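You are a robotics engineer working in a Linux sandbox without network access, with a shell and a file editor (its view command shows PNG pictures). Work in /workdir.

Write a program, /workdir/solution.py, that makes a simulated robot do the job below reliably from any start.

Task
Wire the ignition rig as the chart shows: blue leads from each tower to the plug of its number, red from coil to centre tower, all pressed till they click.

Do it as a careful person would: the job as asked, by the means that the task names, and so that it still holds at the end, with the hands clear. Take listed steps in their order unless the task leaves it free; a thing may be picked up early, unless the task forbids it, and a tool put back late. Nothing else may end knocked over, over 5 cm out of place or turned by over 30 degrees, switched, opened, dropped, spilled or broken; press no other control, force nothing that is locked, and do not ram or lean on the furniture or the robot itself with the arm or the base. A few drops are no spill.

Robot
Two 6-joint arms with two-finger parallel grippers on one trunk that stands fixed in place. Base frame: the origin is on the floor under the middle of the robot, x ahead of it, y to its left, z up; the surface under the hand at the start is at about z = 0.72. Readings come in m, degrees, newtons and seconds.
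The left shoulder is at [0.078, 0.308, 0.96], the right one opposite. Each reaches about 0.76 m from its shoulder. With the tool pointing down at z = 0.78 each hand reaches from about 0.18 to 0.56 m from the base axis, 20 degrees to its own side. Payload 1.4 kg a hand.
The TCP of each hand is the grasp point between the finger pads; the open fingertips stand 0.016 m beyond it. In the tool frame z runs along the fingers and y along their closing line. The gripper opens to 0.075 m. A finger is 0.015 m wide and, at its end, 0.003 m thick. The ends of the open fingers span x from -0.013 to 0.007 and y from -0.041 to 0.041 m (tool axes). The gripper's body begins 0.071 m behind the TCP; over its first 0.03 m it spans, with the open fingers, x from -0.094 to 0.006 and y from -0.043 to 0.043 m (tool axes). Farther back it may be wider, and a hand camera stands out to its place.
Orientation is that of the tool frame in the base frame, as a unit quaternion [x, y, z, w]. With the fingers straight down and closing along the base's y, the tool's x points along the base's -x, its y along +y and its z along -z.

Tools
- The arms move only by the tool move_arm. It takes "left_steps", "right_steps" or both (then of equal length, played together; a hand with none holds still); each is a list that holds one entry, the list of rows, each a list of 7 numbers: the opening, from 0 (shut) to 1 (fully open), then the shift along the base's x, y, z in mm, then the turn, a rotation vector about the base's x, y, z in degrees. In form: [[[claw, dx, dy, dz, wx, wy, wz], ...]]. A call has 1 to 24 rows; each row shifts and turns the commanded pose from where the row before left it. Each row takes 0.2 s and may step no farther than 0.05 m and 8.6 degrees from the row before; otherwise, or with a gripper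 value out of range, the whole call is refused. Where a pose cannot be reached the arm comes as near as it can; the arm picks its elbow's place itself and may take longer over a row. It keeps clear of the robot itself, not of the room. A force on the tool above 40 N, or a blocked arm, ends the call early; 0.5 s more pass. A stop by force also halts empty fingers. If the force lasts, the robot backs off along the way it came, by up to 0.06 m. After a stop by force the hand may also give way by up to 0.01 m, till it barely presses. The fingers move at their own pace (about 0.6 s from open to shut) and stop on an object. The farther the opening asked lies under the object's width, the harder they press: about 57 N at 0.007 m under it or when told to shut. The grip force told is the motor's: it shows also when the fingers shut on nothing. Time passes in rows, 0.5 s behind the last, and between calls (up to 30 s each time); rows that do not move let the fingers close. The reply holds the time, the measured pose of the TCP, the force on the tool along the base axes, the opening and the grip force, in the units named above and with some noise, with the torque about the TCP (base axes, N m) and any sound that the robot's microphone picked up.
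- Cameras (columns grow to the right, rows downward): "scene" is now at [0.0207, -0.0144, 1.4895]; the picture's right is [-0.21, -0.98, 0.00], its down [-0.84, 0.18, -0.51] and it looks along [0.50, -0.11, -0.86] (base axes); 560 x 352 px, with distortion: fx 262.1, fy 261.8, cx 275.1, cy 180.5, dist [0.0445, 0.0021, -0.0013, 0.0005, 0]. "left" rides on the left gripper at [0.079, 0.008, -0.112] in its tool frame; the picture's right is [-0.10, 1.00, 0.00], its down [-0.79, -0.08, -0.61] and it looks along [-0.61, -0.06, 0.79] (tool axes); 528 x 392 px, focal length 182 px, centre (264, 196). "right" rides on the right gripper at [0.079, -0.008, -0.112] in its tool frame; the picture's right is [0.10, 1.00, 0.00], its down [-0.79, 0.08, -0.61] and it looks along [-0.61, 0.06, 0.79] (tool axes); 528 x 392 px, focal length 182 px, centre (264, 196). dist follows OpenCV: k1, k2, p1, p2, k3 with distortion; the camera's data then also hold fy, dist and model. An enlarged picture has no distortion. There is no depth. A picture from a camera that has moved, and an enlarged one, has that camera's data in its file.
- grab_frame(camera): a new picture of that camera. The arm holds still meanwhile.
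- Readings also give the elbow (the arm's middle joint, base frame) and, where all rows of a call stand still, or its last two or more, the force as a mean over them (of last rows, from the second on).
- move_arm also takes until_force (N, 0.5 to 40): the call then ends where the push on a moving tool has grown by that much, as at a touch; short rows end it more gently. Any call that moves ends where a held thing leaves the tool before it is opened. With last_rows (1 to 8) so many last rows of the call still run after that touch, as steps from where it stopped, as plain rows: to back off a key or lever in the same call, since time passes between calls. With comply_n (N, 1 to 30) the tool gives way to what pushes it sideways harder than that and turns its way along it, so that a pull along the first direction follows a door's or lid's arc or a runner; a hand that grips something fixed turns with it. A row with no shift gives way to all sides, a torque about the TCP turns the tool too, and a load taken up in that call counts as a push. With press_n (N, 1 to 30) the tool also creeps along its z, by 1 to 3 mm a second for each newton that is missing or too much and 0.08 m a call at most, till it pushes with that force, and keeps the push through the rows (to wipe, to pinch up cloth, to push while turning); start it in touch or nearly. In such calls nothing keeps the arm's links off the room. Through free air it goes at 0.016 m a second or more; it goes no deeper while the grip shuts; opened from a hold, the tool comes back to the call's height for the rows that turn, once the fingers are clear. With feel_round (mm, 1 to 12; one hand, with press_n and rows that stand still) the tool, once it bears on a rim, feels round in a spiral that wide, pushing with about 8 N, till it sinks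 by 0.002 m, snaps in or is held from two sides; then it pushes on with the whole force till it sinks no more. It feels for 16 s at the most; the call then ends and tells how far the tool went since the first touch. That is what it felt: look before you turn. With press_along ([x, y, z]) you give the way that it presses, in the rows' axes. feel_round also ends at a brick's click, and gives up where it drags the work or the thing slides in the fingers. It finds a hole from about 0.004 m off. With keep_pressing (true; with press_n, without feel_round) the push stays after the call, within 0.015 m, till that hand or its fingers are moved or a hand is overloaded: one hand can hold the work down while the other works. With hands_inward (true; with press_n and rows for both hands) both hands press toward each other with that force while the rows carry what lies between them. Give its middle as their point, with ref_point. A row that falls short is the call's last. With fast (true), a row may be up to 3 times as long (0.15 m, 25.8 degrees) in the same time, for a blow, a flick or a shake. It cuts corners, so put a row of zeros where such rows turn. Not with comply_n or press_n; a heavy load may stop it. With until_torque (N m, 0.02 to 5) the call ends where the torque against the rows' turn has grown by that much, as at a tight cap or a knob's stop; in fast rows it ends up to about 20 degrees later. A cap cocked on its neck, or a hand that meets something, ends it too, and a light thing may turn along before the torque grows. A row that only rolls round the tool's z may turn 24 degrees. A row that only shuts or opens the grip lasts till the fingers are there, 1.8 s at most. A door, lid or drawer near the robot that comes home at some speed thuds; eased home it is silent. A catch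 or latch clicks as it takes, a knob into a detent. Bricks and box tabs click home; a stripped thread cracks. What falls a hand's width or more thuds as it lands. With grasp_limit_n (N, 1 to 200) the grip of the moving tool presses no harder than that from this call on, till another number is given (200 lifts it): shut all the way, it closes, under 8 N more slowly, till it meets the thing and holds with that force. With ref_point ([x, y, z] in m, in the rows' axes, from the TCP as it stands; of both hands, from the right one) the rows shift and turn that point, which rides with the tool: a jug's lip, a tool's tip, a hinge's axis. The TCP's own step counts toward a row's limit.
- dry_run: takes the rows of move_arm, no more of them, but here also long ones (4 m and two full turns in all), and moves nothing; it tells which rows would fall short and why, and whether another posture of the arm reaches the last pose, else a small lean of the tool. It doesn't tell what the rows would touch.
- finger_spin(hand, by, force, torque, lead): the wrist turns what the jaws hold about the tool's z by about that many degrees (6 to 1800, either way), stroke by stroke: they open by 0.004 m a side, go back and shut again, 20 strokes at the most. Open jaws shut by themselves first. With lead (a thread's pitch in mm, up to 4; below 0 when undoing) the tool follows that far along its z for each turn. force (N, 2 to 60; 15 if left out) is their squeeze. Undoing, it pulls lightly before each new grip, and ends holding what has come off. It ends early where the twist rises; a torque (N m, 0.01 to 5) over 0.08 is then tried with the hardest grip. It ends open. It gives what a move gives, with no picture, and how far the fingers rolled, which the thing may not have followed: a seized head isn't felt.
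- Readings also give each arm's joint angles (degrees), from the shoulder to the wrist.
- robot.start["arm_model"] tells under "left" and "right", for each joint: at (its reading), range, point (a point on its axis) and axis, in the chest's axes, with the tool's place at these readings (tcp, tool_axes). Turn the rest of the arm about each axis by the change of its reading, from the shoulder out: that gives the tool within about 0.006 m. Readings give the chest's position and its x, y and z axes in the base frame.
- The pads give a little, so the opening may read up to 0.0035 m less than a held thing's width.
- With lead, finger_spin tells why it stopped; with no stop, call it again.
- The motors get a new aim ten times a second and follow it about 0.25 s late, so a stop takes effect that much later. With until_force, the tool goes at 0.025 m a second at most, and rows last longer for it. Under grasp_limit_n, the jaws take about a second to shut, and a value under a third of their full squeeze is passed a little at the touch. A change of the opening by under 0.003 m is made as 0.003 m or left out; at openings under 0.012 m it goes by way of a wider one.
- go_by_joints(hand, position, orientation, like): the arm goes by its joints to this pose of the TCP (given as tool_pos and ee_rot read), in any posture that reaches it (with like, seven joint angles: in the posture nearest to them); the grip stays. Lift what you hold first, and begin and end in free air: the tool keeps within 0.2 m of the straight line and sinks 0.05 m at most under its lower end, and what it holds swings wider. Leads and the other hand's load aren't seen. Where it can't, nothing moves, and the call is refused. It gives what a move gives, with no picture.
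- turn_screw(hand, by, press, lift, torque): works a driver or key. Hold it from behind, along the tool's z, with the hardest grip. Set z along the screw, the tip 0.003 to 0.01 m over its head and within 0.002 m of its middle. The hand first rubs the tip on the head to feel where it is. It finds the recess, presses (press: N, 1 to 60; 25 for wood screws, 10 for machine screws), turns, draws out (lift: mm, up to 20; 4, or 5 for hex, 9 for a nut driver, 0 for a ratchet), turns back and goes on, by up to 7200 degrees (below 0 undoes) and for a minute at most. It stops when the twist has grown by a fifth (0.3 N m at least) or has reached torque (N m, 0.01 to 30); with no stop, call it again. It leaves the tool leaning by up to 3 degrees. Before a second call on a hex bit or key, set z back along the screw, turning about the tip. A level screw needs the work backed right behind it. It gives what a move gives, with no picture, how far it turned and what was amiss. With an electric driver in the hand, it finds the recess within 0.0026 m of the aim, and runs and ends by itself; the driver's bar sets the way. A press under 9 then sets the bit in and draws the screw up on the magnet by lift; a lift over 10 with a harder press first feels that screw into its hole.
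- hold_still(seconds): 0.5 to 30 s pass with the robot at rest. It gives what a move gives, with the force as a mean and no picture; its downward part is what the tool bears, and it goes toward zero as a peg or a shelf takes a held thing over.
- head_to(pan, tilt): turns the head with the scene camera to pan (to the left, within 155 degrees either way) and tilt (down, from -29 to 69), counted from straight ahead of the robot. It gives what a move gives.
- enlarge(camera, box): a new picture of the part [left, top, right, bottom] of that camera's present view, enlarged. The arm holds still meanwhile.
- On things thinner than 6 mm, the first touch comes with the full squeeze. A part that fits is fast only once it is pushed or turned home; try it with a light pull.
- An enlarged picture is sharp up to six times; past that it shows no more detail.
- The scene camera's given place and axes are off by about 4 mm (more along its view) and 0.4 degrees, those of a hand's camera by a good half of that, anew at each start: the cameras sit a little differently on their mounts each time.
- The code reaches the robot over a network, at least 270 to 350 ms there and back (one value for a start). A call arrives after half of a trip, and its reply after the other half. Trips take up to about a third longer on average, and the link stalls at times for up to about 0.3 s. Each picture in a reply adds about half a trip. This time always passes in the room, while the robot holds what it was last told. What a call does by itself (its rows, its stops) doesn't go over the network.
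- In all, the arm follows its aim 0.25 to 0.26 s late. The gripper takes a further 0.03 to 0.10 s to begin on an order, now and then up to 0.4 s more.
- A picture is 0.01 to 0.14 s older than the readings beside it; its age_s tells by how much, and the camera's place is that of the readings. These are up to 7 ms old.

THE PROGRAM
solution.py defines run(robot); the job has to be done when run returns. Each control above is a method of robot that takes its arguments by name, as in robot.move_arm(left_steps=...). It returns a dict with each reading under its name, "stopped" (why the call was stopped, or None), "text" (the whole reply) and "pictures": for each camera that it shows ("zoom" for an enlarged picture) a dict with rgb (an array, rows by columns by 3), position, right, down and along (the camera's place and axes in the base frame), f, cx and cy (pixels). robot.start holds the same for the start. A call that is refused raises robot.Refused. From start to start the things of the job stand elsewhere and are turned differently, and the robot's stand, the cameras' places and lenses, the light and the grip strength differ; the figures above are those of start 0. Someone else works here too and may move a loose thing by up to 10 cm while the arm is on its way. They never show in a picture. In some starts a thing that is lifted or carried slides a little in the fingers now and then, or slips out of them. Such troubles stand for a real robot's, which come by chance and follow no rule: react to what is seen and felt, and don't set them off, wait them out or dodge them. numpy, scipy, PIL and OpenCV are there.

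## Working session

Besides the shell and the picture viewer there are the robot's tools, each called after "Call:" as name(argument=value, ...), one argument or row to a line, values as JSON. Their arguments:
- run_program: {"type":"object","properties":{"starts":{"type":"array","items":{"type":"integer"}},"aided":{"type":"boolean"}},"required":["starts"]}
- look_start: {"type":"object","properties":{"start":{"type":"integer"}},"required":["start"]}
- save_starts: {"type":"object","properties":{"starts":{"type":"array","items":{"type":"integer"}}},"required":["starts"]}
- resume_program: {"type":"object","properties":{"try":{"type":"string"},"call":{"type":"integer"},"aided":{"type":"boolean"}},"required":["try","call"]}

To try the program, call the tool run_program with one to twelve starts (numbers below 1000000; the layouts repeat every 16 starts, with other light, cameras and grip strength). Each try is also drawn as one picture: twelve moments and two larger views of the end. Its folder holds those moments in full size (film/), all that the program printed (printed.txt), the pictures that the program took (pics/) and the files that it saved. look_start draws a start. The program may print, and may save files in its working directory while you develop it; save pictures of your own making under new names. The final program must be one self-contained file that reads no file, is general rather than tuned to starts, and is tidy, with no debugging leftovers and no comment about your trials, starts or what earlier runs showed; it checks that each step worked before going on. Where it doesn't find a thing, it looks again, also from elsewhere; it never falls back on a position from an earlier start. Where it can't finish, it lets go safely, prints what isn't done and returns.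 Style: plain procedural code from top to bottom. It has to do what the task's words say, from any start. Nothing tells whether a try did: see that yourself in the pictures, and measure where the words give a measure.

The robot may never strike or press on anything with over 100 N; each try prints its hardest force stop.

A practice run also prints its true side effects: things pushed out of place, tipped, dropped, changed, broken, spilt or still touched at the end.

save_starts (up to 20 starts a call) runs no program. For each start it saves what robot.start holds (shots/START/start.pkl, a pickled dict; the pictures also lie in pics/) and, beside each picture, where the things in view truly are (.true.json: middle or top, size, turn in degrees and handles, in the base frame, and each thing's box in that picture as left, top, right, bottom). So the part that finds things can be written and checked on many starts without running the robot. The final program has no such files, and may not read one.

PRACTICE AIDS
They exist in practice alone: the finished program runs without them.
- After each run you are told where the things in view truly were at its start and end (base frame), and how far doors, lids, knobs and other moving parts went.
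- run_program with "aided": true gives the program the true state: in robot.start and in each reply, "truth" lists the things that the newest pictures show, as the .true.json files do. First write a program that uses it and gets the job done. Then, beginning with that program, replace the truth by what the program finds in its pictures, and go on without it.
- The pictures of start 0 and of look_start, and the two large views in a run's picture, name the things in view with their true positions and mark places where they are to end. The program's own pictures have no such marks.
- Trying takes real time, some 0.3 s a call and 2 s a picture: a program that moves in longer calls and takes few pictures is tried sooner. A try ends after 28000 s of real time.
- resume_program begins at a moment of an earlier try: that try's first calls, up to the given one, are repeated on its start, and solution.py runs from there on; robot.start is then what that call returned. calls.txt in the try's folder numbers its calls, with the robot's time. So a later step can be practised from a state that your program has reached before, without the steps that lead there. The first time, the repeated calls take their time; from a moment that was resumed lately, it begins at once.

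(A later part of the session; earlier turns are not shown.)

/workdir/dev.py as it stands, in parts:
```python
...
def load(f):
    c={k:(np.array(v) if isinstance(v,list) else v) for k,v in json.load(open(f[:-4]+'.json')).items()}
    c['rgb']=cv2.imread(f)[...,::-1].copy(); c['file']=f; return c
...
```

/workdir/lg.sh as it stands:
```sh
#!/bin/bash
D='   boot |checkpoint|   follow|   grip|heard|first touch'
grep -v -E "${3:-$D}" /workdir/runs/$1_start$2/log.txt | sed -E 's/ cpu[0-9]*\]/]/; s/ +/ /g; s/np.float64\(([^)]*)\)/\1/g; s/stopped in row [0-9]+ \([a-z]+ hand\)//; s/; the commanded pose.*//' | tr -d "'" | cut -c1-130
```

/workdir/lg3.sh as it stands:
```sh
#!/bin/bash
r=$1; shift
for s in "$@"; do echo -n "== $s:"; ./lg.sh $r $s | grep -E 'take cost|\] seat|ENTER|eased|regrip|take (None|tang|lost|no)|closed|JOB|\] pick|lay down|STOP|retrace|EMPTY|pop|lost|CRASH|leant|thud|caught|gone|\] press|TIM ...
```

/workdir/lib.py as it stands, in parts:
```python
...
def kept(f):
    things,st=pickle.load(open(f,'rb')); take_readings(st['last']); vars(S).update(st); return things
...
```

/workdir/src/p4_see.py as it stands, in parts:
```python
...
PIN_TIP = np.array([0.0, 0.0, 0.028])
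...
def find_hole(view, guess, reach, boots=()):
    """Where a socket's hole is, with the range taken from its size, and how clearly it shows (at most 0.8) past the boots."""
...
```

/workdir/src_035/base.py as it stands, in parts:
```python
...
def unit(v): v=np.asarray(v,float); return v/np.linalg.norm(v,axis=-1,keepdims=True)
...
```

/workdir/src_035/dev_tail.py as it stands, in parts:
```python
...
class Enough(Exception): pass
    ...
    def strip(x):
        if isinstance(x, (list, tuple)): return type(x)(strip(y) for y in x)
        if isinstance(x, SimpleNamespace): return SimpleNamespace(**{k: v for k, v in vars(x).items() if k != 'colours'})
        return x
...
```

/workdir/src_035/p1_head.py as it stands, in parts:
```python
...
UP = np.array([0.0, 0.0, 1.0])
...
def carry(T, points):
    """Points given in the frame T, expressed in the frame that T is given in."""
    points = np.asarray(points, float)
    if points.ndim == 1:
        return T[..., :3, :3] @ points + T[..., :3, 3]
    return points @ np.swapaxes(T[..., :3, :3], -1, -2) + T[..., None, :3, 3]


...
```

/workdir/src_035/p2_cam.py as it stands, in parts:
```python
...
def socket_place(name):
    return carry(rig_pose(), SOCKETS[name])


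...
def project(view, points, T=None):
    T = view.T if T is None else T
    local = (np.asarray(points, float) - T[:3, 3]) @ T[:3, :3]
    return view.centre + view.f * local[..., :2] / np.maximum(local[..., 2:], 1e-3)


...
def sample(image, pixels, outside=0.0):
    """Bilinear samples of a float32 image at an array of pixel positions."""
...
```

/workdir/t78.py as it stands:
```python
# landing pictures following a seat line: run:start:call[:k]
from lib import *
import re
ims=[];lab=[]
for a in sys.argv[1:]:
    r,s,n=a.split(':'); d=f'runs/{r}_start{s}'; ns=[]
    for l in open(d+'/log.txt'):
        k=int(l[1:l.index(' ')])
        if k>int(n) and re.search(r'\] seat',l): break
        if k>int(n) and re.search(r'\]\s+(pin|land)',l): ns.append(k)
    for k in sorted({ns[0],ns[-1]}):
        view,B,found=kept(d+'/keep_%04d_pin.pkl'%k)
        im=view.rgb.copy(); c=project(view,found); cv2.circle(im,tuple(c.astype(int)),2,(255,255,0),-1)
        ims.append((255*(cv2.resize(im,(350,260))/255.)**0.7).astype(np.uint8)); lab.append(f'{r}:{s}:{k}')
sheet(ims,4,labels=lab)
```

```bash
cd /workdir && ./lg3.sh 036 32 33 34 35 36 37 39 42 43 44 45 47
```

```text
== 32: @48 JOB, @71 pick (L, red) t4.2g t2.9  OK @117 regrip R F 1.0 [21 14 7.] [10 20.] [-0.6 0.8 -0.2] closed 0.0061  @154 regripped [ 9 -25 1.] 0.0099 t3.9g tinf tinf tinf t1.5  OK @217 Lcentre T-110,-10 1.3 l-19 ETeT @253 Rcoil -110,-10 1.1 l9 ETeF p.3
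== 33: @58 JOB, @76 pick (L) lay @101 STOP  touch @104 pick None @125 pick (L) lay @156 pick (L, red) tinf t102.7 @181 take tangled lay @210 pick (L, red) @220 take tangled lay @247 pick (L, red) @257 take tangled lay @288 pick (L, red) @297 take tangled lay TIME
== 34: @47 JOB, @67 pick (L, red) t4.5g t4.1  OK @114 regrip R F 1.0 [ 80 -9 -12.] [ 0 20.] [-0.2 0.9 0.3] closed 0.0061  @160 regripped [ 10 -21 4.] 0.0099 t0.8  OK @192 Lcoil 20,60 1.3 l48 EF FAILTF @210 Rcoil 10,90 2.9 l10 FAILTF @213 Rcentre T-70,-20 8.7 l2 ETeF p0.2 top gone [0.38 0.13 0.33] FAILTF @240 STOP  40 N retrace 209 221 tinf t0.6  OK @283 Rcoil -50,-40 8.8 l-34 ETeF p.7 @325 Lcentre T-50,-40 4.4 l47 EF FAILTF @348 Lcentre T50,-40 6.0 l45 ETeF p1.0
== 35: @58 JOB, @82 pick (L, red) t2.5  OK tinf tinf t3.4  OK @165 Rcoil -160,-70 2.8 l-38 ETeF p.3 @197 STOP : the arm was blocked (hand on something outside) p.0 @222 Lcentre T-160,-70 2.1 l-40 ETeF p1.1
== 36: @48 JOB, @68 pick (L) lay @96 pick (L, red) @105 take tangled lay @133 pick (L, red) lay @173 pick (L, red) lay @204 pick None @224 pick (L, red) t1.0  OK tinf t6.1 t0.5  OK @303 Rcentre T20,-10 1.6 l-40 TIME
== 37: @44 JOB, @65 pick (L) lay @94 pick (L, red) t3.0  OK tinf t0.5  OK @180 Rcoil -60,-10 1.7 l-51 ETeF p.6 @219 Lcentre T-60,-10 0.9 l-38 ETeF p0.5
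== 39: @54 JOB, @75 pick (L, red) @86 take tangled lay @114 pick (L, red) t4.9 t4.0  OK t0.0 closed 0.01 OK @195 Rcoil -10,-50 2.8 l-60 ETeT @214 Lcentre T-10,-50 1.4 l37 ETeF p1.5 top gone [-0.29 -0.28] FAILTF u u u t0.3 closed 0.01 OK @295 Lcentre T-120,-30 4.5 l-41 ETeF ET @347 STOP : the arm was blockedeF @353 STOP : the arm was blocked FAILTF @358 Lcentre T-80,-10 7.7 l-47 ETeT TIME
== 42: @53 JOB, @73 pick (L) lay @102 pick (L, red) t0.5 closed 0.0086 leanL5 OK t6.7 t5.9 t2.2 retrace 346 347 tinf t5.3  OK @222 Rcoil -60,-20 4.5 l-2 EF FAILTF @242 Rcentre T40,30 5.6 l-2 ETeF EF FAILTF @285 Rcoil -50,40 6.8 l-1 EF FAILTF @343 Rcentre T-80,-40 8.9 l-2 TIME
== 43: @60 JOB, @83 pick (L, red) t2.9  OK t5.8g t0.3  OK @161 Rcoil 50,-30 2.2 l-52 ETeF p.1 @202 Lcentre T50,-30 1.1 l31 ETeF p1.0
== 44: @53 JOB, @72 pick (L, red) @83 take tangled lay @109 pick None @130 pick (L) lay @159 pick (L) lay @187 pick (L, red) lay @216 pick None @237 pick (L, red) lay @266 pick None @286 pick (L, red) t0.5  TIME
== 45: @47 JOB, @67 pick (L, red) t3.6  OK t5.6 t3.6  OK @136 Rcoil 50,20 5.8 l-52 ETeF p.1 @174 STOP  40 N p.8 @195 STOP  44 N p.5 FAILTF @219 STOP  40 N retrace 46 112 @220 regrip L F 0.9 [ 85 -10 -3.] [30 20.] [-0.5 0.2 -0.9] @221 STOP  40 N retrace 55 183 @224 STOP  40 N retrace 79 133 @225 regrip L F 1.0 [ 85 -10 -3.] [30 20.] [-0.3 -0.4 -0.9] @226 STOP  40 N retrace 60 176 @229 STOP  40 N retrace 75 144 tinf @235 STOP  40 N retrace 212 572 tinf t3.0  OK @279 Lcoil 10,80 9.0 l85 ETeF ETeT @316 Rcentre T10,80 1.8 l57 ETeF p0.7
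== 47: @51 JOB, @76 pick (L) lay @103 pick (L, red) t1.8 closed 0.0084 OK t1.1  OK @173 Rcoil -50,-30 1.8 l-41 ETeF p.1 caught 0.0084 top gone [-0.17 0.12 -0.27] FAILTF t0.9  OK @232 Rcoil -50,-60 4.9 l-33 ETeF EF FAILTF @273 Lcoil -140,20 7.3 l-48 ETeF p.2 @321 Rcentre T-140,20 2.5 l-45 ETeF p0.6
```

```bash
cd /workdir && ./lg.sh 036 34 '   boot |checkpoint|   follow|heard' | awk -F'[][ ]' '$2>=192 && $2<=245'; ./lg.sh 036 34 '   boot |checkpoint|   follow|heard' | awk -F'[][ ]' '$2>=325 && $2<=350'
```

```text
[192 407s] seat left coil {left: 20.0, right: 60.0} cost 1.3 [ 48. -29. -15.]
[195 407s] grip left [0.68 0.36 0.58] [-0.4 0.3 0. ] [ 1. -1. -2.]
[196 410s] hover [0.6 0.2 1.2] [-0. 0. 3.] q3 89
[197 410s] pin [-0.5 2.4 20.9] read [ 1.2 1.8 22.7] 0.7 0.74
[199 412s] pin [0.2 0.7 5.4] read [-1.9 -0.9 6.2] 0.67 0.77
[202 417s] land u -4.2 v 0.9 z -2.3 0.5 brass 0.0 [-1.9 1.2 -5.6] cover 8
[203 420s] COVERED
[203 420s] ENTER False
[204 421s] pull 0 0.0 [-2. 1. 1.] 0.0099
[209 424s] grip left [0.66 0.37 0.56] [-0.2 -0.1 0.4] [ 0. -0. -0.]
[209 424s] seat failed True False [array([0., 0., 1.]), array([-1., -0., -0.])]
[209 424s] waits {left: 0.3, right: 0.3}
[210 429s] seat right coil {left: 10.0, right: 90.0} cost 2.9 [ 10. -21. 4.]
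[212 429s] grip right [0.78 0.11] [ 1. -0.8 -0.8] [ 7. -1. 5.]
[212 429s] seat failed True False [array([-12., -5., 0.]), array([ 6., -5., -1.])]
[212 429s] waits {left: 0.5, right: 0.6}
[213 436s] seat right centre tower {left: -70.0, right: -20.0} cost 8.7 [ 2. -20. 0.]
[216 436s] grip right [0.73 0.38 0.49] [-0.2 -0.3 0.1] [0. 0. 1.]
[217 438s] hover [-0.3 0.4 0.2] [8. 6. 0.] q3 80
[218 438s] pin [-2.8 -1. 22.4] read [-1.6 -0.2 22.5] 0.68 0.92
[220 440s] pin [ 1.5 1.3 10.5] read [1.3 1. 9.6] 0.67 0.95
[223 446s] land u -5.0 v 0.1 z -7.5 0.42 brass 0.0 [-0.2 0.6 -7.2] cover 0
[223 446s] ENTER True
[224 448s] push 11 [-0.9 0.5 -3.9] [ 0. -0. 8.]
[225 450s] push 15 [-1.2 0. -7.2] [ 1. 1. 18.]
[226 453s] push 19 [-1.5 -1. -9.3] [ 2. 0. 22.]
[227 456s] push 22 [ -2.9 -2.2 -11.7] [-3. -1. 26.]
[228 458s] eased False [ -0.2 0. -15. ] [ 1. 1. 11.]
[230 461s] press centre tower 0.2
[236 465s] top gone [0.38 0.13 0.33]
[237 468s] seat failed True False [array([-1., 0., 1.])]
[240 483s] STOP : the force on the tool passed its limit at 40 N (the readings are fro
[240 483s] retrace 209 221
[241 486s] way 599 0.021
[241 486s] way 599 0.032
[241 486s] way 599 0.03
[241 486s] way 599 0.03
[241 486s] way 599 0.029
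[241 486s] way 599 0.026
[243 486s] in the way 0.036
[243 486s] take cost inf
[325 642s] seat left centre tower {left: -50.0, right: -40.0} cost 4.4 [ 47. -27. -14.]
[327 642s] grip left [0.74 0.5 ] [ 0.7 -0.2 -0. ] [2. 4. 1.]
[329 645s] hover [-0.3 -0.1 -0. ] [ 0. 0. -4.] q3 65
[330 645s] pin [ 1.8 3.8 17.6] read [ 2.4 -1.1 21.7] 0.42 0.78
[332 647s] pin [ 1.3 -6.1 11.5] read [-0.6 -1. 13.8] 0.44 0.77
[334 648s] pin [ 0.5 -2.7 7.2] read [ 1.7 -0.7 7.1] 0.45 0.78
[336 650s] pin [-5.2 7.9 3. ] read [-3. 2.7 0.8] 0.36 0.77
[338 652s] pin [2.8 0.7 9.1] read [ 0.1 2.3 10. ] 0.45 0.76
[341 657s] land u -2.1 v 4.8 z -1.9 0.37 brass 0.1 [ 4.6 0.7 -3.9] cover 7
[342 659s] COVERED
[342 659s] ENTER False
[343 661s] pull 0 4.3 [-10. 5. 0.] 0.0095
[347 664s] grip left [0.77 0.4 ] [0.3 0.3 0.2] [ 0. -1. -0.]
[347 664s] seat failed True False [array([ 0., -0., -4.])]
[348 670s] seat left centre tower {left: 50.0, right: -40.0} cost 6.0 [ 45. -30. -13.]
[349 670s] grip left [0.76] [-0.6 -0. 0.5] [0. 0. 0.]
[350 672s] hover [-0.1 0. -0.3] [-3. 5. 2.] q3 107
```

```bash
cd /workdir && python3 t78.py 036:34:192 036:34:213 036:34:325 036:42:222 036:42:242 036:42:285 && cat t75.py t80.py
```

```text
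# kept boot fits drawn
from lib import *
ims=[];lab=[]
for a in sys.argv[1:]:
    r,s,n=a.split(':')
    V,B=kept(glob.glob(f'runs/{r}_start{s}/keep_{int(n):04d}_hand.pkl')[0])
    for v in V: ims.append(draw_boot(v,B,half=0.05,size=300)); lab.append(a+v.camera[0])
sheet(ims,5,labels=lab)
# any kept pictures: run:start:call
from lib import *
ims=[];lab=[]
for a in sys.argv[1:]:
    r,s,n,*k=a.split(':')
    V=kept(glob.glob(f'runs/{r}_start{s}/keep_{int(n):04d}_*.pkl')[0])[0]
    V=V if isinstance(V,list) else [V]
    for v in ([V[int(i)] for i in k[0]] if k else V):
        ims.append((255*(cv2.resize(v.rgb,(380,282),interpolation=cv2.INTER_AREA)/255.)**0.65).astype(np.uint8)); lab.append(a+v.camera[0])
sheet(ims,4,labels=lab)
```

View /workdir/v/a.png

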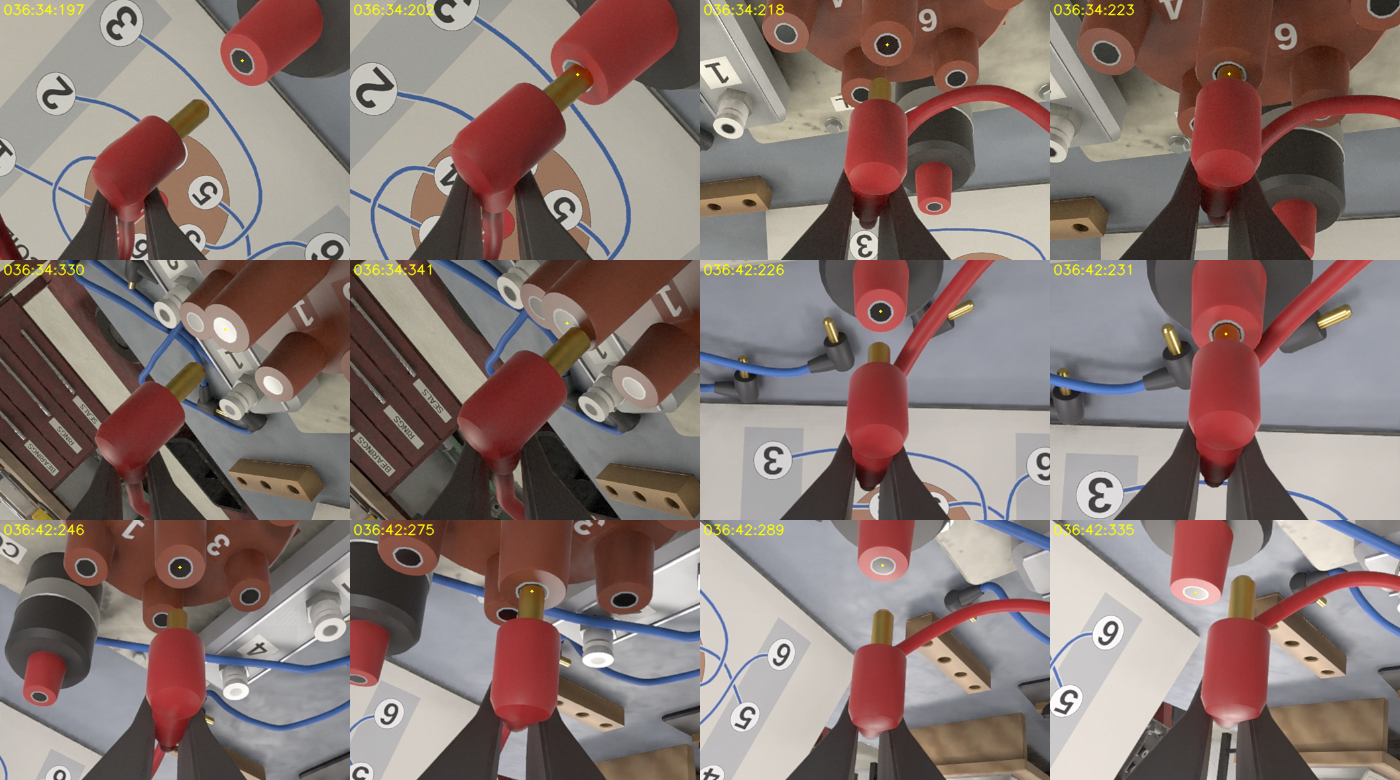

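```bash
cd /workdir && for a in "39 214 260" "47 173 205" ; do set -- $a; ./lg.sh 036 $1 '   boot |checkpoint|   follow|heard' | awk -F'[][ ]' -v a=$2 -v b=$3 '$2>=a && $2<=b' | grep -v -E 'push|pin '; done; ls runs/036_start34/keep_023* runs/036_start39/keep_02[34]* runs/036_start47/keep_0[12][09]*
```

```text
[214 512s] seat left centre tower {left: -10.0, right: -50.0} cost 1.4 [ 37. -20. -6.]
[216 512s] grip left [0.76 0.51] [0.2 0.4 0.2] [-4. 1. -1.]
[218 515s] hover [0.7 0.6 0.3] [-1. -1. 1.] q3 56
[226 525s] land u -4.0 v -0.6 z -0.7 0.4 brass 0.3 [-3.2 1.3 -4.5] cover 0
[226 525s] ENTER True
[231 538s] eased False [-1.7 -5.1 -6.7] [-3. 4. 5.]
[233 541s] press centre tower 1.5
[238 546s] top gone [-0.29 -0.28]
[239 549s] seat failed True False []
[244 560s] seated [0.21 0.17]
[247 563s] seated [0.2 0.1]
[253 568s] seated [0.29 0.06]
[257 575s] pull 0 -16.3 [-5. -1. 2.] 0.0107
[258 577s] pull 4 -14.8 [-10. -3. -4.] 0.0107
[259 578s] pull 8 -13.0 [-9. -3. -9.] 0.0107
[260 580s] pull 12 -11.8 [-16. -6. -15.] 0.0107
[173 393s] seat right coil {left: -50.0, right: -30.0} cost 1.8 [-41. -29. 15.]
[176 393s] grip right [0.61 0.45 0.59] [ 0.1 -1.1 0.3] [2. 1. 4.]
[177 396s] hover [-0.1 1. -1.6] [-1. 2. 4.] q3 109
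[183 403s] land u -7.4 v 0.0 z -2.7 0.46 brass 0.3 [-4.2 0.2 -6.2] cover 1
[183 403s] ENTER True
[188 418s] eased False [-2.2 2.1 -6.5] [-7. -6. 12.]
[190 422s] press coil 2.1
[191 423s] caught 0.0084
[199 433s] top gone [-0.17 0.12 -0.27]
[200 436s] seat failed True False [array([-0., 2., 1.])]
runs/036_start34/keep_0236_hand.pkl
runs/036_start39/keep_0238_hand.pkl
runs/036_start47/keep_0199_hand.pkl
runs/036_start47/keep_0290_pin.pkl
runs/036_start47/keep_0292_pin.pkl
runs/036_start47/keep_0294_pin.pkl
runs/036_start47/keep_0297_pin.pkl
```

```bash
cd /workdir && python3 t75.py 036:34:236 036:39:238 036:47:199 036:39:244 && cp v/a.png v/b.png && python3 t80.py 036:39:226 036:47:183 036:42:231 036:42:275
```

```text
Traceback (most recent call last):
  File "/workdir/t75.py", line 6, in <module>
    V,B=kept(glob.glob(f'runs/{r}_start{s}/keep_{int(n):04d}_hand.pkl')[0])
             ~~~~~~~~~~~~~~~~~~~~~~~~~~~~~~~~~~~~~~~~~~~~~~~~~~~~~~~~~~^^^
IndexError: list index out of range
```

View /workdir/v/b.png

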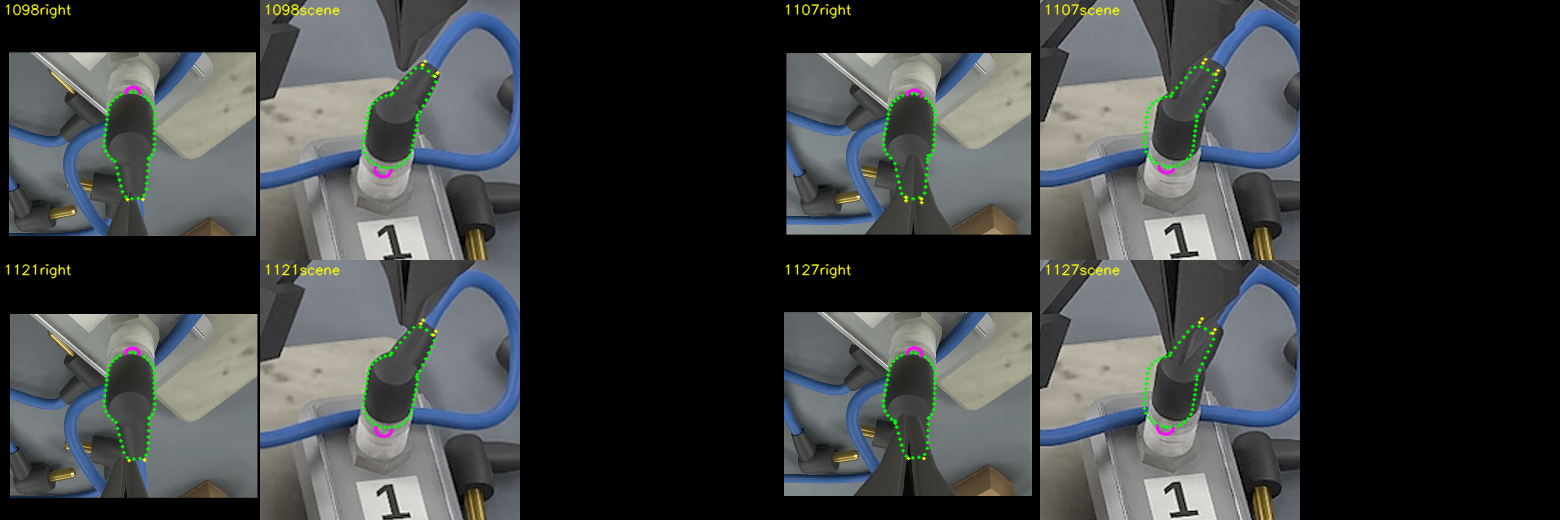

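View /workdir/v/a.png

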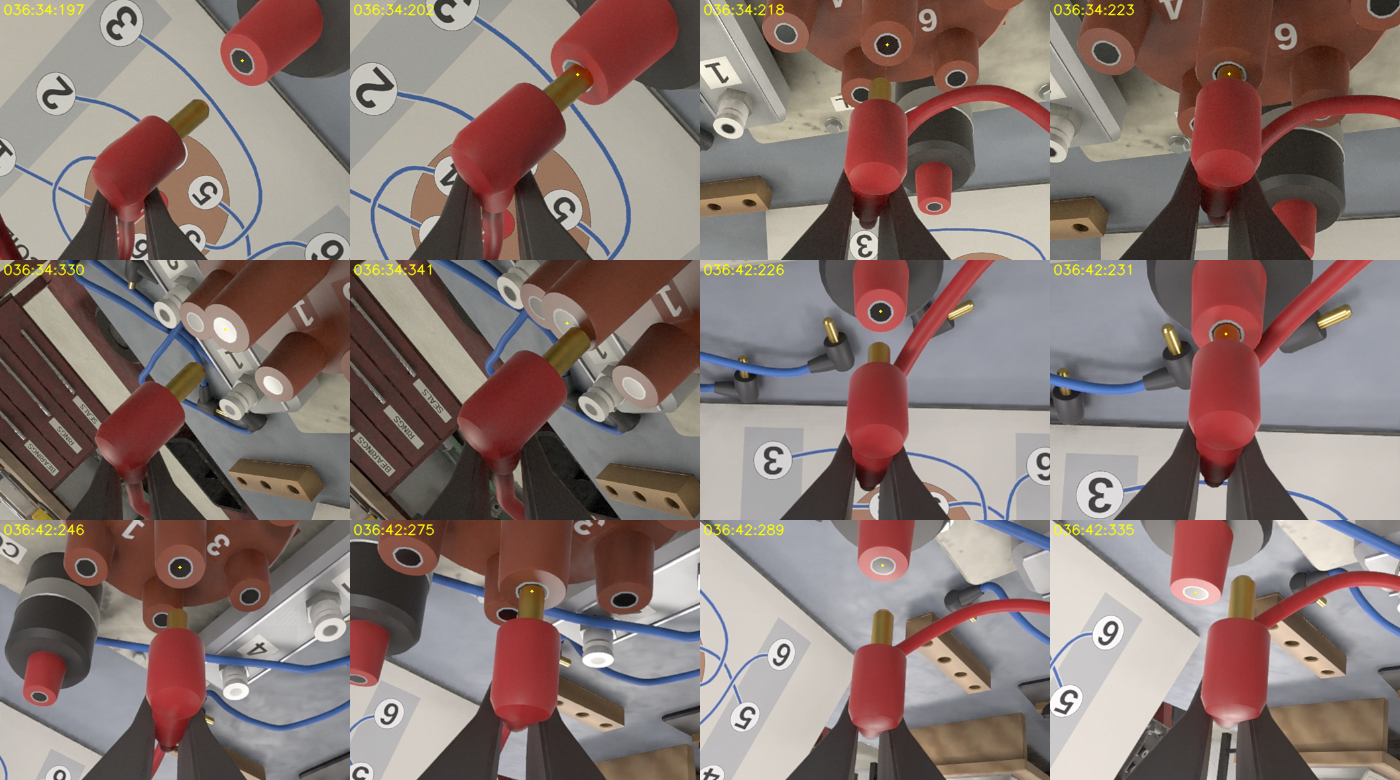

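```bash
cd /workdir && python3 t75.py 036:34:236 036:39:238 036:47:199 && cp v/a.png v/b.png && python3 t80.py 036:39:226 036:47:183 036:42:231 036:42:275 && python3 -c "
import cv2,numpy as np
a=cv2.imread('v/a.png');b=cv2.imread('v/b.png');w=max(a.shape[1],b.shape[1])
p=lambda i:np.pad(i,((0,0),(0,w-i.shape[1]),(0,0)))
cv2.imwrite('v/a.png',np.vstack([p(b),p(a)]))"
```

```text
(no output)
```

View /workdir/v/a.png

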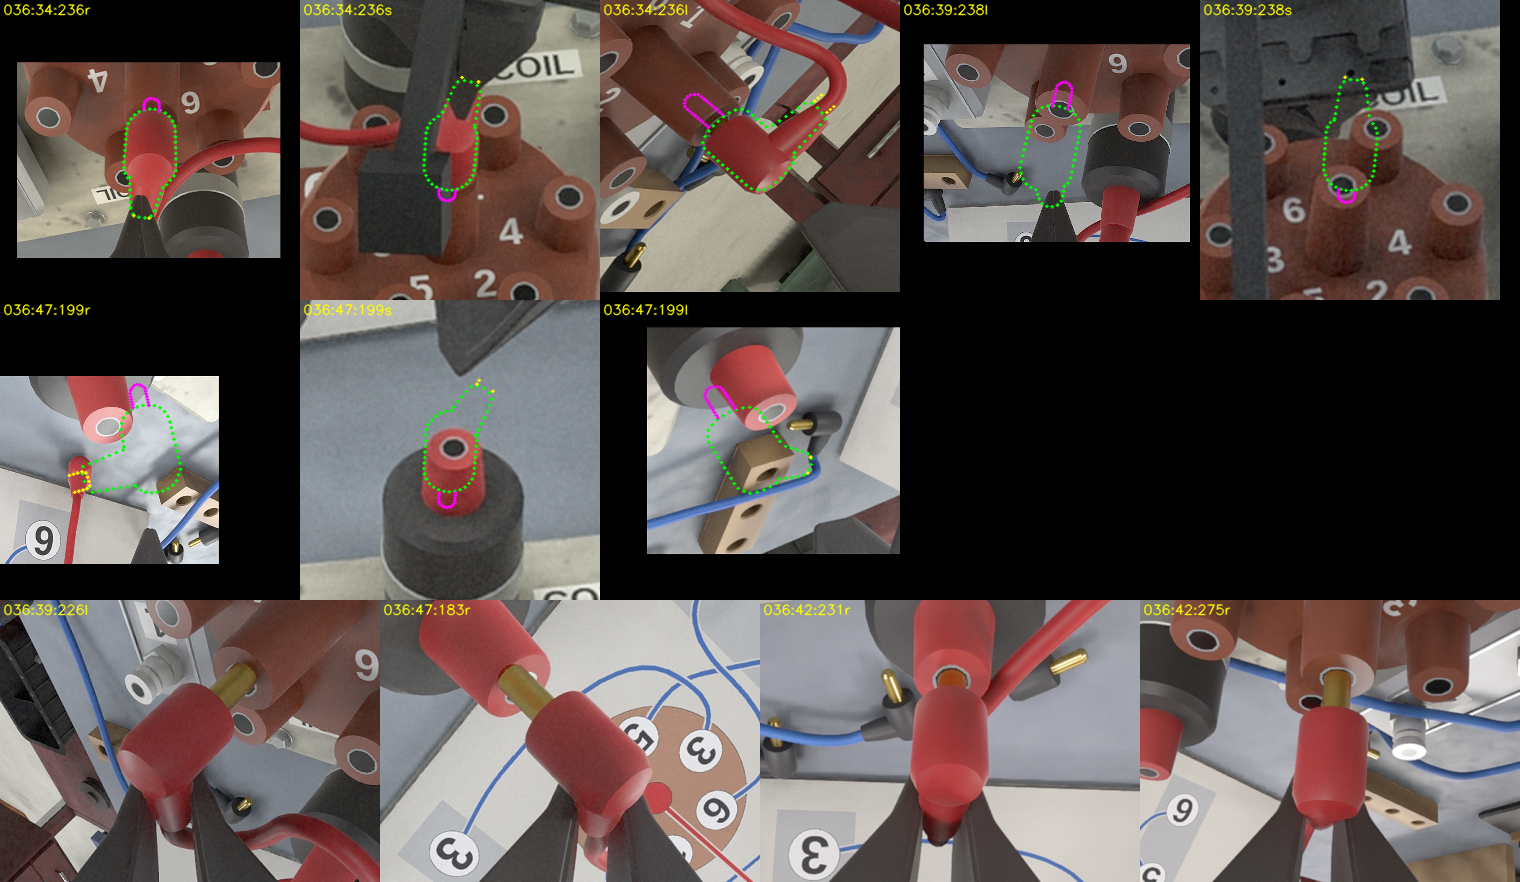

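```bash
cd /workdir && cat > t85.py <<'EOF'
from lib import *
import re
def extent(view,B,hole):
    r,g,b=np.moveaxis(np.log(cv2.GaussianBlur(view.rgb.astype(np.float32),(0,0),0.7)+6),-1,0)
    yellow=np.clip((g-b-0.3-0.25*np.maximum(r-g,0))/0.2,0,1)
    ahead=unit((carry(B,PIN_TIP)-view.T[:3,3])*[1,1,0]); side=np.cross(UP,ahead)
    u=np.arange(0,0.01,0.0002); v=np.arange(-0.0012,0.0013,0.0003)
    pr=sample(yellow,project(view,hole-u[:,None,None]*ahead+v[:,None]*side)).mean(1)
    return 1000*u[np.flatnonzero(np.r_[1,pr[1:]>0.5]).max()]
rows=[]
for f in sorted(glob.glob('runs/03[356]_start*/log.txt')):
    L=open(f).read().split('\n')
    for i,l in enumerate(L):
        if 'ENTER True' in l:
            m=re.search(r'^\[(\d+).*land u (\S+) v (\S+) z (\S+) (\S+) brass (\S+)',L[i-1])
            if not m: continue
            res='?'
            for k in L[i+1:i+90]:
                if 'snap' in k: res='ok'; break
                if 'pull' in k or 'gone' in k or 'failed' in k: res='BAD'; break
            e=[k for k in L[i:i+12] if 'eased' in k]
            if not e: continue
            view,B,found=kept(f[:-7]+'keep_%04d_pin.pkl'%int(m[1]))
            off=[float(x) for x in re.search(r'\[([^\]]*)\]',e[0].split('eased')[1])[1].split()]
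            rows.append((res,*map(float,m.groups()[1:]),round(extent(view,B,found),1),f[5:-8],m[1],'True' in e[0],off))
pickle.dump(rows,open('t85.pkl','wb'))
print(len(rows))
ok=[r for r in rows if r[0]=='ok']
print('ext ok',np.histogram([r[6] for r in ok],np.arange(0,8,.5))[0])
print('z eased ok',np.histogram([r[-1][2] for r in ok if not r[-2]],np.arange(-20,-3,1))[0])
for r in rows:
    if r[0]=='BAD' or (not r[-2] and r[-1][2]>-8): print(*r)
EOF
python3 t85.py
```

```text
175
ext ok [ 5  0  1  0  3 15 97  5  1  4  3  0  1  0  0]
z eased ok [ 0  0  1  2  3  8 21 31 14 13  9  9  1  2  0  0]
BAD 0.3 0.7 1.1 0.25 0.0 0.0 033_start0 181 False [-0.6, -1.4, 0.1]
BAD 0.2 -1.7 1.4 0.23 0.0 0.0 033_start0 203 False [-3.8, -5.3, -9.9]
BAD -3.9 -0.1 -1.7 0.44 0.0 3.2 033_start0 1168 False [-5.2, -1.7, -6.4]
BAD -3.6 0.1 -3.1 0.5 0.0 3.0 033_start1 1169 False [-0.8, 0.3, -11.7]
BAD -6.7 -0.8 -2.3 0.4 0.0 3.2 033_start1 1236 False [5.8, -2.5, -5.2]
BAD -1.9 -3.9 -1.8 0.12 0.0 0.0 033_start12 748 False [3.2, -1.6, -1.4]
ok -5.6 -0.9 -2.3 0.09 0.0 0.0 033_start12 771 False [-1.2, -2.3, -7.3]
BAD -11.6 2.6 -5.5 0.15 0.1 9.8 033_start12 1157 False [5.4, -2.3, -4.9]
BAD -4.5 -5.1 -4.9 0.25 0.0 3.8 033_start2 464 False [-5.4, -1.9, -2.6]
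BAD -2.9 -0.3 -3.9 0.39 0.0 3.2 033_start2 737 False [-5.0, -3.2, -5.9]
BAD -3.1 -1.0 -5.3 0.39 0.0 3.2 033_start3 390 False [13.3, -5.1, -4.6]
ok -3.2 -1.0 -2.4 0.38 0.0 3.4 033_start3 659 False [-3.2, 3.8, -7.0]
BAD -4.0 -1.5 -2.1 0.41 0.9 4.8 033_start4 454 False [-0.3, -3.5, -5.6]
BAD -3.9 -0.0 -3.5 0.35 0.0 3.2 033_start5 990 False [0.2, 1.9, -9.3]
BAD -5.4 -0.0 -4.6 0.3 0.0 3.2 035_start16 207 False [2.1, -1.5, -12.7]
BAD -4.7 0.1 -0.2 0.46 0.5 7.0 035_start16 388 False [-2.7, -0.3, -4.0]
ok -4.9 -0.5 -0.5 0.2 0.0 0.0 035_start18 319 False [-3.1, -1.4, -7.0]
BAD -2.5 1.7 -2.0 0.39 1.0 3.8 035_start29 427 False [-7.8, 5.6, -5.2]
BAD -3.7 0.7 -3.2 0.46 1.0 5.6 035_start30 308 False [3.4, -7.1, -12.4]
BAD -4.1 0.3 -1.7 0.45 0.5 6.0 035_start30 332 False [2.1, -5.7, -7.9]
BAD -5.0 0.1 -7.5 0.42 0.0 3.2 036_start34 223 False [-0.2, 0.0, -15.0]
BAD -4.0 -0.6 -0.7 0.4 0.3 5.8 036_start39 226 False [-1.7, -5.1, -6.7]
BAD -4.1 -0.3 -10.2 0.35 0.0 5.4 036_start39 318 False [-5.1, -6.4, -14.6]
BAD -3.8 -0.5 -1.4 0.4 0.0 5.0 036_start39 343 False [-7.9, -5.9, -13.0]
BAD -4.6 0.1 -5.2 0.42 1.0 6.8 036_start42 251 False [10.1, 5.1, -15.9]
BAD -7.6 -0.6 -4.8 0.34 0.0 1.8 036_start45 146 False [1.9, 5.6, -15.4]
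BAD -10.4 -1.5 -1.8 0.21 0.0 5.2 036_start45 288 False [-2.9, 0.9, -1.4]
BAD -7.4 0.0 -2.7 0.46 0.3 9.0 036_start47 183 False [-2.2, 2.1, -6.5]
BAD -3.8 -1.0 -5.4 0.35 0.0 5.0 036_start47 241 False [7.5, 2.6, -14.4]
```

```bash
cd /workdir && cat > t86.py <<'EOF'
from lib import *
import re
rows=pickle.load(open('t85.pkl','rb'))
for r in rows:
    if r[0]!='BAD' and (r[4]<0.3 or not 2.2<=r[6]<=3.7): print(*r)
for f in sorted(glob.glob('runs/03[356]_start*/log.txt')):
    name=None; first=False
    for l in open(f):
        m=re.search(r'\] press (\w+ ?\w*) [0-9.]+$',l)
        if m: name=m[1]; first=True
        if re.search(r'\]    top',l) and first:
            first=False
            n=int(l[1:l.index(' ')])
            if 'gone' in l or name in ('coil','centre tower'):
                V,B=kept(f[:-7]+'keep_%04d_hand.pkl'%n)
                print(f[5:-8],name,l.strip()[:60],[(v.camera[0],find_hole(v,socket_place(name),0.007)[1].round(2)) for v in V])
EOF
python3 t86.py | sed 's/np.float..//g'
```

```text
ok -14.8 1.8 -12.2 0.3 0.0 8.8 033_start0 551 True [-0.9, 0.3, -17.4]
ok -6.3 0.3 -8.7 0.31 0.0 8.4 033_start0 1116 False [-1.9, -1.3, -13.4]
ok -5.6 -0.9 -2.3 0.09 0.0 0.0 033_start12 771 False [-1.2, -2.3, -7.3]
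ok -18.0 0.0 -2.2 0.15 0.0 9.8 033_start12 1183 False [-1.7, 2.3, -13.0]
ok -15.7 -0.4 -9.3 0.25 0.0 1.4 033_start15 210 True [1.1, 2.8, -15.5]
ok -9.9 -0.2 -7.8 0.32 0.0 6.4 033_start15 392 False [0.5, 1.8, -11.0]
ok -4.7 -0.1 -1.9 0.47 0.0 4.6 033_start15 1018 False [0.1, -3.1, -8.8]
ok -19.6 2.0 -12.1 0.25 0.0 8.8 033_start2 276 True [0.3, 0.9, -16.2]
ok -10.9 -0.9 -10.2 0.26 0.0 3.0 033_start2 293 False [-2.5, 0.4, -12.6]
ok -5.5 -0.8 -9.0 0.26 0.0 3.2 033_start2 795 False [-1.0, 1.6, -15.0]
ok -11.3 3.3 -10.9 0.28 0.0 3.0 033_start3 195 False [0.9, 4.0, -12.6]
ok -6.5 -0.3 -4.5 0.29 0.0 3.0 033_start3 445 False [-2.0, 2.1, -12.3]
ok -3.8 0.2 -4.7 0.23 0.0 5.2 033_start3 604 False [-2.0, 1.6, -14.1]
ok -25.0 2.1 -11.0 0.18 0.0 8.0 033_start3 1266 False [0.3, 2.8, -11.6]
ok -11.9 -1.8 -13.2 0.25 0.0 3.4 033_start4 478 True [-0.5, 1.5, -17.6]
ok -14.4 3.1 -8.1 0.21 0.0 9.8 033_start5 579 False [2.0, 1.9, -13.7]
ok -11.9 -3.4 -10.0 0.23 0.0 3.0 033_start5 973 True [0.2, -2.9, -15.8]
ok -5.0 0.2 -1.0 0.46 0.0 3.8 033_start8 506 False [-2.5, 2.1, -12.5]
ok -18.5 1.3 -8.5 0.2 0.0 9.8 033_start8 798 False [-1.7, -1.2, -12.9]
ok -6.7 0.2 -4.3 0.33 0.0 8.2 033_start8 838 True [-2.2, 0.9, -16.9]
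ok -5.4 -1.7 -2.4 0.32 0.3 5.2 033_start9 158 False [-0.7, 2.6, -12.5]
ok -8.6 0.5 -9.1 0.24 0.0 0.0 033_start9 214 False [-1.3, 1.3, -12.2]
ok -3.8 0.9 -3.3 0.47 1.0 4.8 033_start9 644 False [-4.9, -2.8, -13.5]
ok -27.3 -1.2 -7.0 0.25 0.0 9.8 035_start16 166 False [-0.5, -1.2, -12.4]
ok -3.5 1.1 -4.2 0.52 0.5 3.8 035_start17 231 False [1.2, -1.4, -12.6]
ok -4.9 -0.5 -0.5 0.2 0.0 0.0 035_start18 319 False [-3.1, -1.4, -7.0]
ok -8.6 0.4 -8.4 0.22 0.0 3.0 035_start20 379 True [-1.3, -0.5, -15.3]
ok -4.3 0.1 -7.7 0.28 0.0 0.0 035_start24 193 True [-0.3, -3.0, -16.1]
ok -9.1 0.3 -9.0 0.25 0.0 2.4 036_start32 265 False [1.2, -1.2, -13.5]
ok -3.5 1.0 -1.8 0.52 0.0 4.8 036_start35 174 False [0.4, 1.7, -8.8]
ok -3.5 -0.1 -2.6 0.47 0.0 4.8 036_start37 190 False [2.8, -1.6, -16.0]
ok -3.1 0.8 -4.8 0.4 0.0 4.0 036_start43 213 False [3.5, 2.0, -14.0]
ok -68.7 -0.5 -13.1 0.15 0.0 9.8 036_start45 307 True [-2.2, -0.1, -18.1]
ok -4.0 0.7 -4.3 0.42 0.0 5.0 036_start45 325 False [-0.6, 4.2, -13.7]
ok -20.2 -3.3 -13.0 0.2 0.0 0.0 036_start47 297 False [-3.1, -2.9, -15.7]
033_start1 tower 6 [1182 2516s cpu281]    top gone [0.36 0.15 0.34] [('r', (0.23)), ('s', (0.21)), ('l', (0.42))]
035_start30 tower 1 [354 708s cpu83]    top gone [-0.01] [('l', (0.69))]
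036_start32 coil [277 643s cpu108]    top [0.42 0.29] [-4.9  0.7 15.6] [('r', (0.14)), ('s', (0.18))]
036_start34 centre tower [236 465s cpu72]    top gone [0.38 0.13 0.33] [('r', (0.15)), ('s', (0.15)), ('l', (0.42))]
036_start34 coil [308 614s cpu112]    top [0.49 0.45 0.37] [ 1.1 -4.5 18.9] [('r', (0.28)), ('s', (0.17)), ('l', (0.29))]
036_start34 centre tower [368 703s cpu114]    top [0.48 0.04] [-10.7   7.1  15.1] [('l', (0.34)), ('s', (0.21))]
036_start35 coil [186 461s cpu72]    top [0.54 0.49] [-11.    0.8  13. ] [('r', (0.49)), ('l', (0.43))]
036_start35 coil [204 489s cpu72]    top [0.53 0.4  0.43] [-3.6  3.5 19. ] [('r', (0.46)), ('s', (0.37)), ('l', (0.47))]
036_start35 centre tower [242 556s cpu73]    top [0.26 0.41] [ 2.5 12.7  9.9] [('l', (0.32)), ('s', (0.16))]
036_start37 coil [203 452s cpu67]    top [0.46 0.34 0.47] [ 2.7 -1.5 20.2] [('r', (0.28)), ('s', (0.21)), ('l', (0.32))]
036_start37 centre tower [239 508s cpu67]    top [0.43 0.25] [-7.7  8.  13.6] [('l', (0.3)), ('s', (0.22))]
036_start39 centre tower [238 546s cpu65]    top gone [-0.29 -0.28] [('l', (0.61)), ('s', (0.68))]
036_start43 coil [185 438s cpu57]    top [0.45 0.39 0.26] [-1.  -2.8 19.6] [('r', (0.29)), ('s', (0.31)), ('l', (0.23))]
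036_start43 centre tower [224 503s cpu59]    top [0.43] [-8.5  5.4 13.8] [('l', (0.29))]
036_start45 coil [159 390s cpu67]    top [ 0.15 -0.16 -0.01] [ 2.2 -2.2 19.7] [('r', (0.23)), ('s', (0.21)), ('l', (0.21))]
036_start45 coil [181 420s cpu69]    top [ 0.38 -0.2  -0.01] [-0.8 -3.9 18.1] [('r', (0.22)), ('s', (0.23)), ('l', (0.17))]
036_start45 coil [201 449s cpu69]    top [ 0.4  -0.05] [ 3.4 -0.8 18.6] [('r', (0.19)), ('l', (0.1))]
036_start45 centre tower [337 756s cpu141]    top [0.51 0.54] [-5.5 -4.  15.1] [('r', (0.25)), ('s', (0.19))]
036_start47 coil [199 433s cpu52]    top gone [-0.17  0.12 -0.27] [('r', (0.67)), ('s', (0.72)), ('l', (0.7))]
036_start47 coil [309 619s cpu69]    top [ 0.36 -0.14] [-0.   8.6 11.4] [('l', (0.15)), ('r', (0.08))]
036_start47 centre tower [345 680s cpu70]    top [0.51 0.49] [ 2.6 -1.  16.9] [('r', (0.16)), ('s', (0.21))]
```

```bash
cd /workdir && ./lg.sh 036 45 '   boot |checkpoint|   follow|heard|way 599' | awk -F'[][ ]' '$2>=136 && $2<=240' | cut -c1-110; python3 t75.py 036:45:159 036:45:181 036:45:201 036:47:309
```

```text
[136 358s] seat right coil {left: 50.0, right: 20.0} cost 5.8 [-52. -24. 16.]
[138 358s] grip right [0.66 0.02] [ 0.8 -1.3 -0.1] [-6. 1. 6.]
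[140 362s] hover [ 0.6 -0.2 0.6] [-12. 2. 0.] q3 53
[141 362s] pin [ 0.6 -2.6 26.1] read [-0.2 -0.4 23.1] 0.48 0.72
[143 364s] pin [ 1.9 -3.3 5.3] read [-2.3 -1.6 7.1] 0.18 0.59
[146 369s] land u -7.6 v -0.6 z -4.8 0.34 brass 0.0 [ 3. -0.7 -8.4] cover 1
[146 369s] ENTER True
[147 371s] push 11 [ 0. 0.2 -6.7] [-3. 1. 11.]
[148 374s] push 15 [-0.3 1. -9.6] [ 4. -1. 21.]
[149 377s] push 19 [ -2. 1.2 -12.8] [ 2. -1. 25.]
[150 380s] push 22 [ -2.9 1.8 -16.9] [-2. -1. 29.]
[151 382s] eased False [ 1.9 5.6 -15.4] [ 3. -4. 11.]
[153 385s] press coil 2.1
[159 390s] top [ 0.15 -0.16 -0.01] [ 2.2 -2.2 19.7]
[163 392s] top [ 0.11 -0.16 -0.02] [ 2.1 -0.5 10.6]
[167 395s] top [ 0.11 -0.16 -0.02] [-1. 0.2 6.2]
[169 400s] push 6 [-0.3 -0.7 -1.7] [ 1. -1. 10.]
[170 402s] push 11 [-1.3 -1.6 -3.9] [ 2. -1. 17.]
[171 405s] push 16 [-3. -2.8 -8.1] [ 1. -1. 22.]
[172 408s] push 20 [ -5.3 -3. -11.9] [ 1. -1. 27.]
[173 410s] push 24 [ -6.9 -4.3 -16.1] [-1. 0. 32.]
[174 413s] STOP : the force on the tool passed its limit at 40 N (the readings are fro
[174 413s] push 27 [-2.9 0.5 -4. ] [-1. -2. 12.]
[176 416s] press coil 1.8
[181 420s] top [ 0.38 -0.2 -0.01] [-0.8 -3.9 18.1]
[184 423s] top [ 0.46 -0.02] [ 4.4 1.7 12.5]
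[187 426s] top [0.49 0.01] [-1.8 0.6 5.5]
[189 430s] push 6 [-2. 0.1 -0.6] [ 2. -0. 13.]
[190 431s] push 11 [-2.9 -0.6 -2.1] [ 2. -1. 17.]
[191 434s] push 16 [-4.5 -1.9 -5. ] [-0. -1. 21.]
[192 436s] push 20 [-6.8 -4.2 -9.9] [-4. 0. 25.]
[193 439s] push 24 [ -7.6 -5.6 -13.5] [ 3. 1. 32.]
[194 442s] push 27 [ -8.7 -4.4 -15.1] [-7. -1. 36.]
[195 443s] STOP : the force on the tool passed its limit at 44 N (the readings are fro
[195 443s] push 30 [-2.6 -0.8 -2.7] [-4. -1. 15.]
[197 446s] press coil 1.5
[201 449s] top [ 0.4 -0.05] [ 3.4 -0.8 18.6]
[204 451s] top [ 0.48 -0.01] [ 1.5 1.4 12.2]
[207 453s] top [ 0.49 -0.01] [-0. 1.8 6.3]
[209 458s] push 6 [-0.3 0.5 -0.9] [-0. -0. 11.]
[210 459s] push 11 [-1.7 0.2 -2.3] [ 3. -0. 17.]
[211 462s] push 16 [-3.6 -1.3 -5. ] [-4. -2. 22.]
[212 464s] push 20 [-6.4 -2. -8.9] [-1. -1. 26.]
[213 467s] push 24 [ -7.5 -2.9 -13. ] [ 2. -0. 30.]
[214 470s] push 27 [ -8.1 -3. -15. ] [ 5. -0. 40.]
[216 474s] seat failed True False [array([ 0., 0., -1.])]
[219 488s] STOP : the force on the tool passed its limit at 40 N (the readings are fro
[219 488s] retrace 46 112
[220 490s] regrip left False cost 0.9 [ 85. -10. -3.] [30. 20.] [-0.5 0.2 -0.9]
[221 493s] STOP : the force on the tool passed its limit at 40 N (the readings are fro
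[221 493s] retrace 55 183
[224 500s] STOP : the force on the tool passed its limit at 40 N (the readings are fro
[224 500s] retrace 79 133
[225 503s] regrip left False cost 1.0 [ 85. -10. -3.] [30. 20.] [-0.3 -0.4 -0.9]
[226 507s] STOP : the force on the tool passed its limit at 40 N (the readings are fro
[226 507s] retrace 60 176
[229 516s] STOP : the force on the tool passed its limit at 40 N (the readings are fro
[229 516s] retrace 75 144
[234 527s] in the way 0.012
[234 527s] take cost inf
[235 554s] STOP : the force on the tool passed its limit at 40 N (the readings are fro
[235 554s] retrace 212 572
[236 559s] way 148 0.002
```

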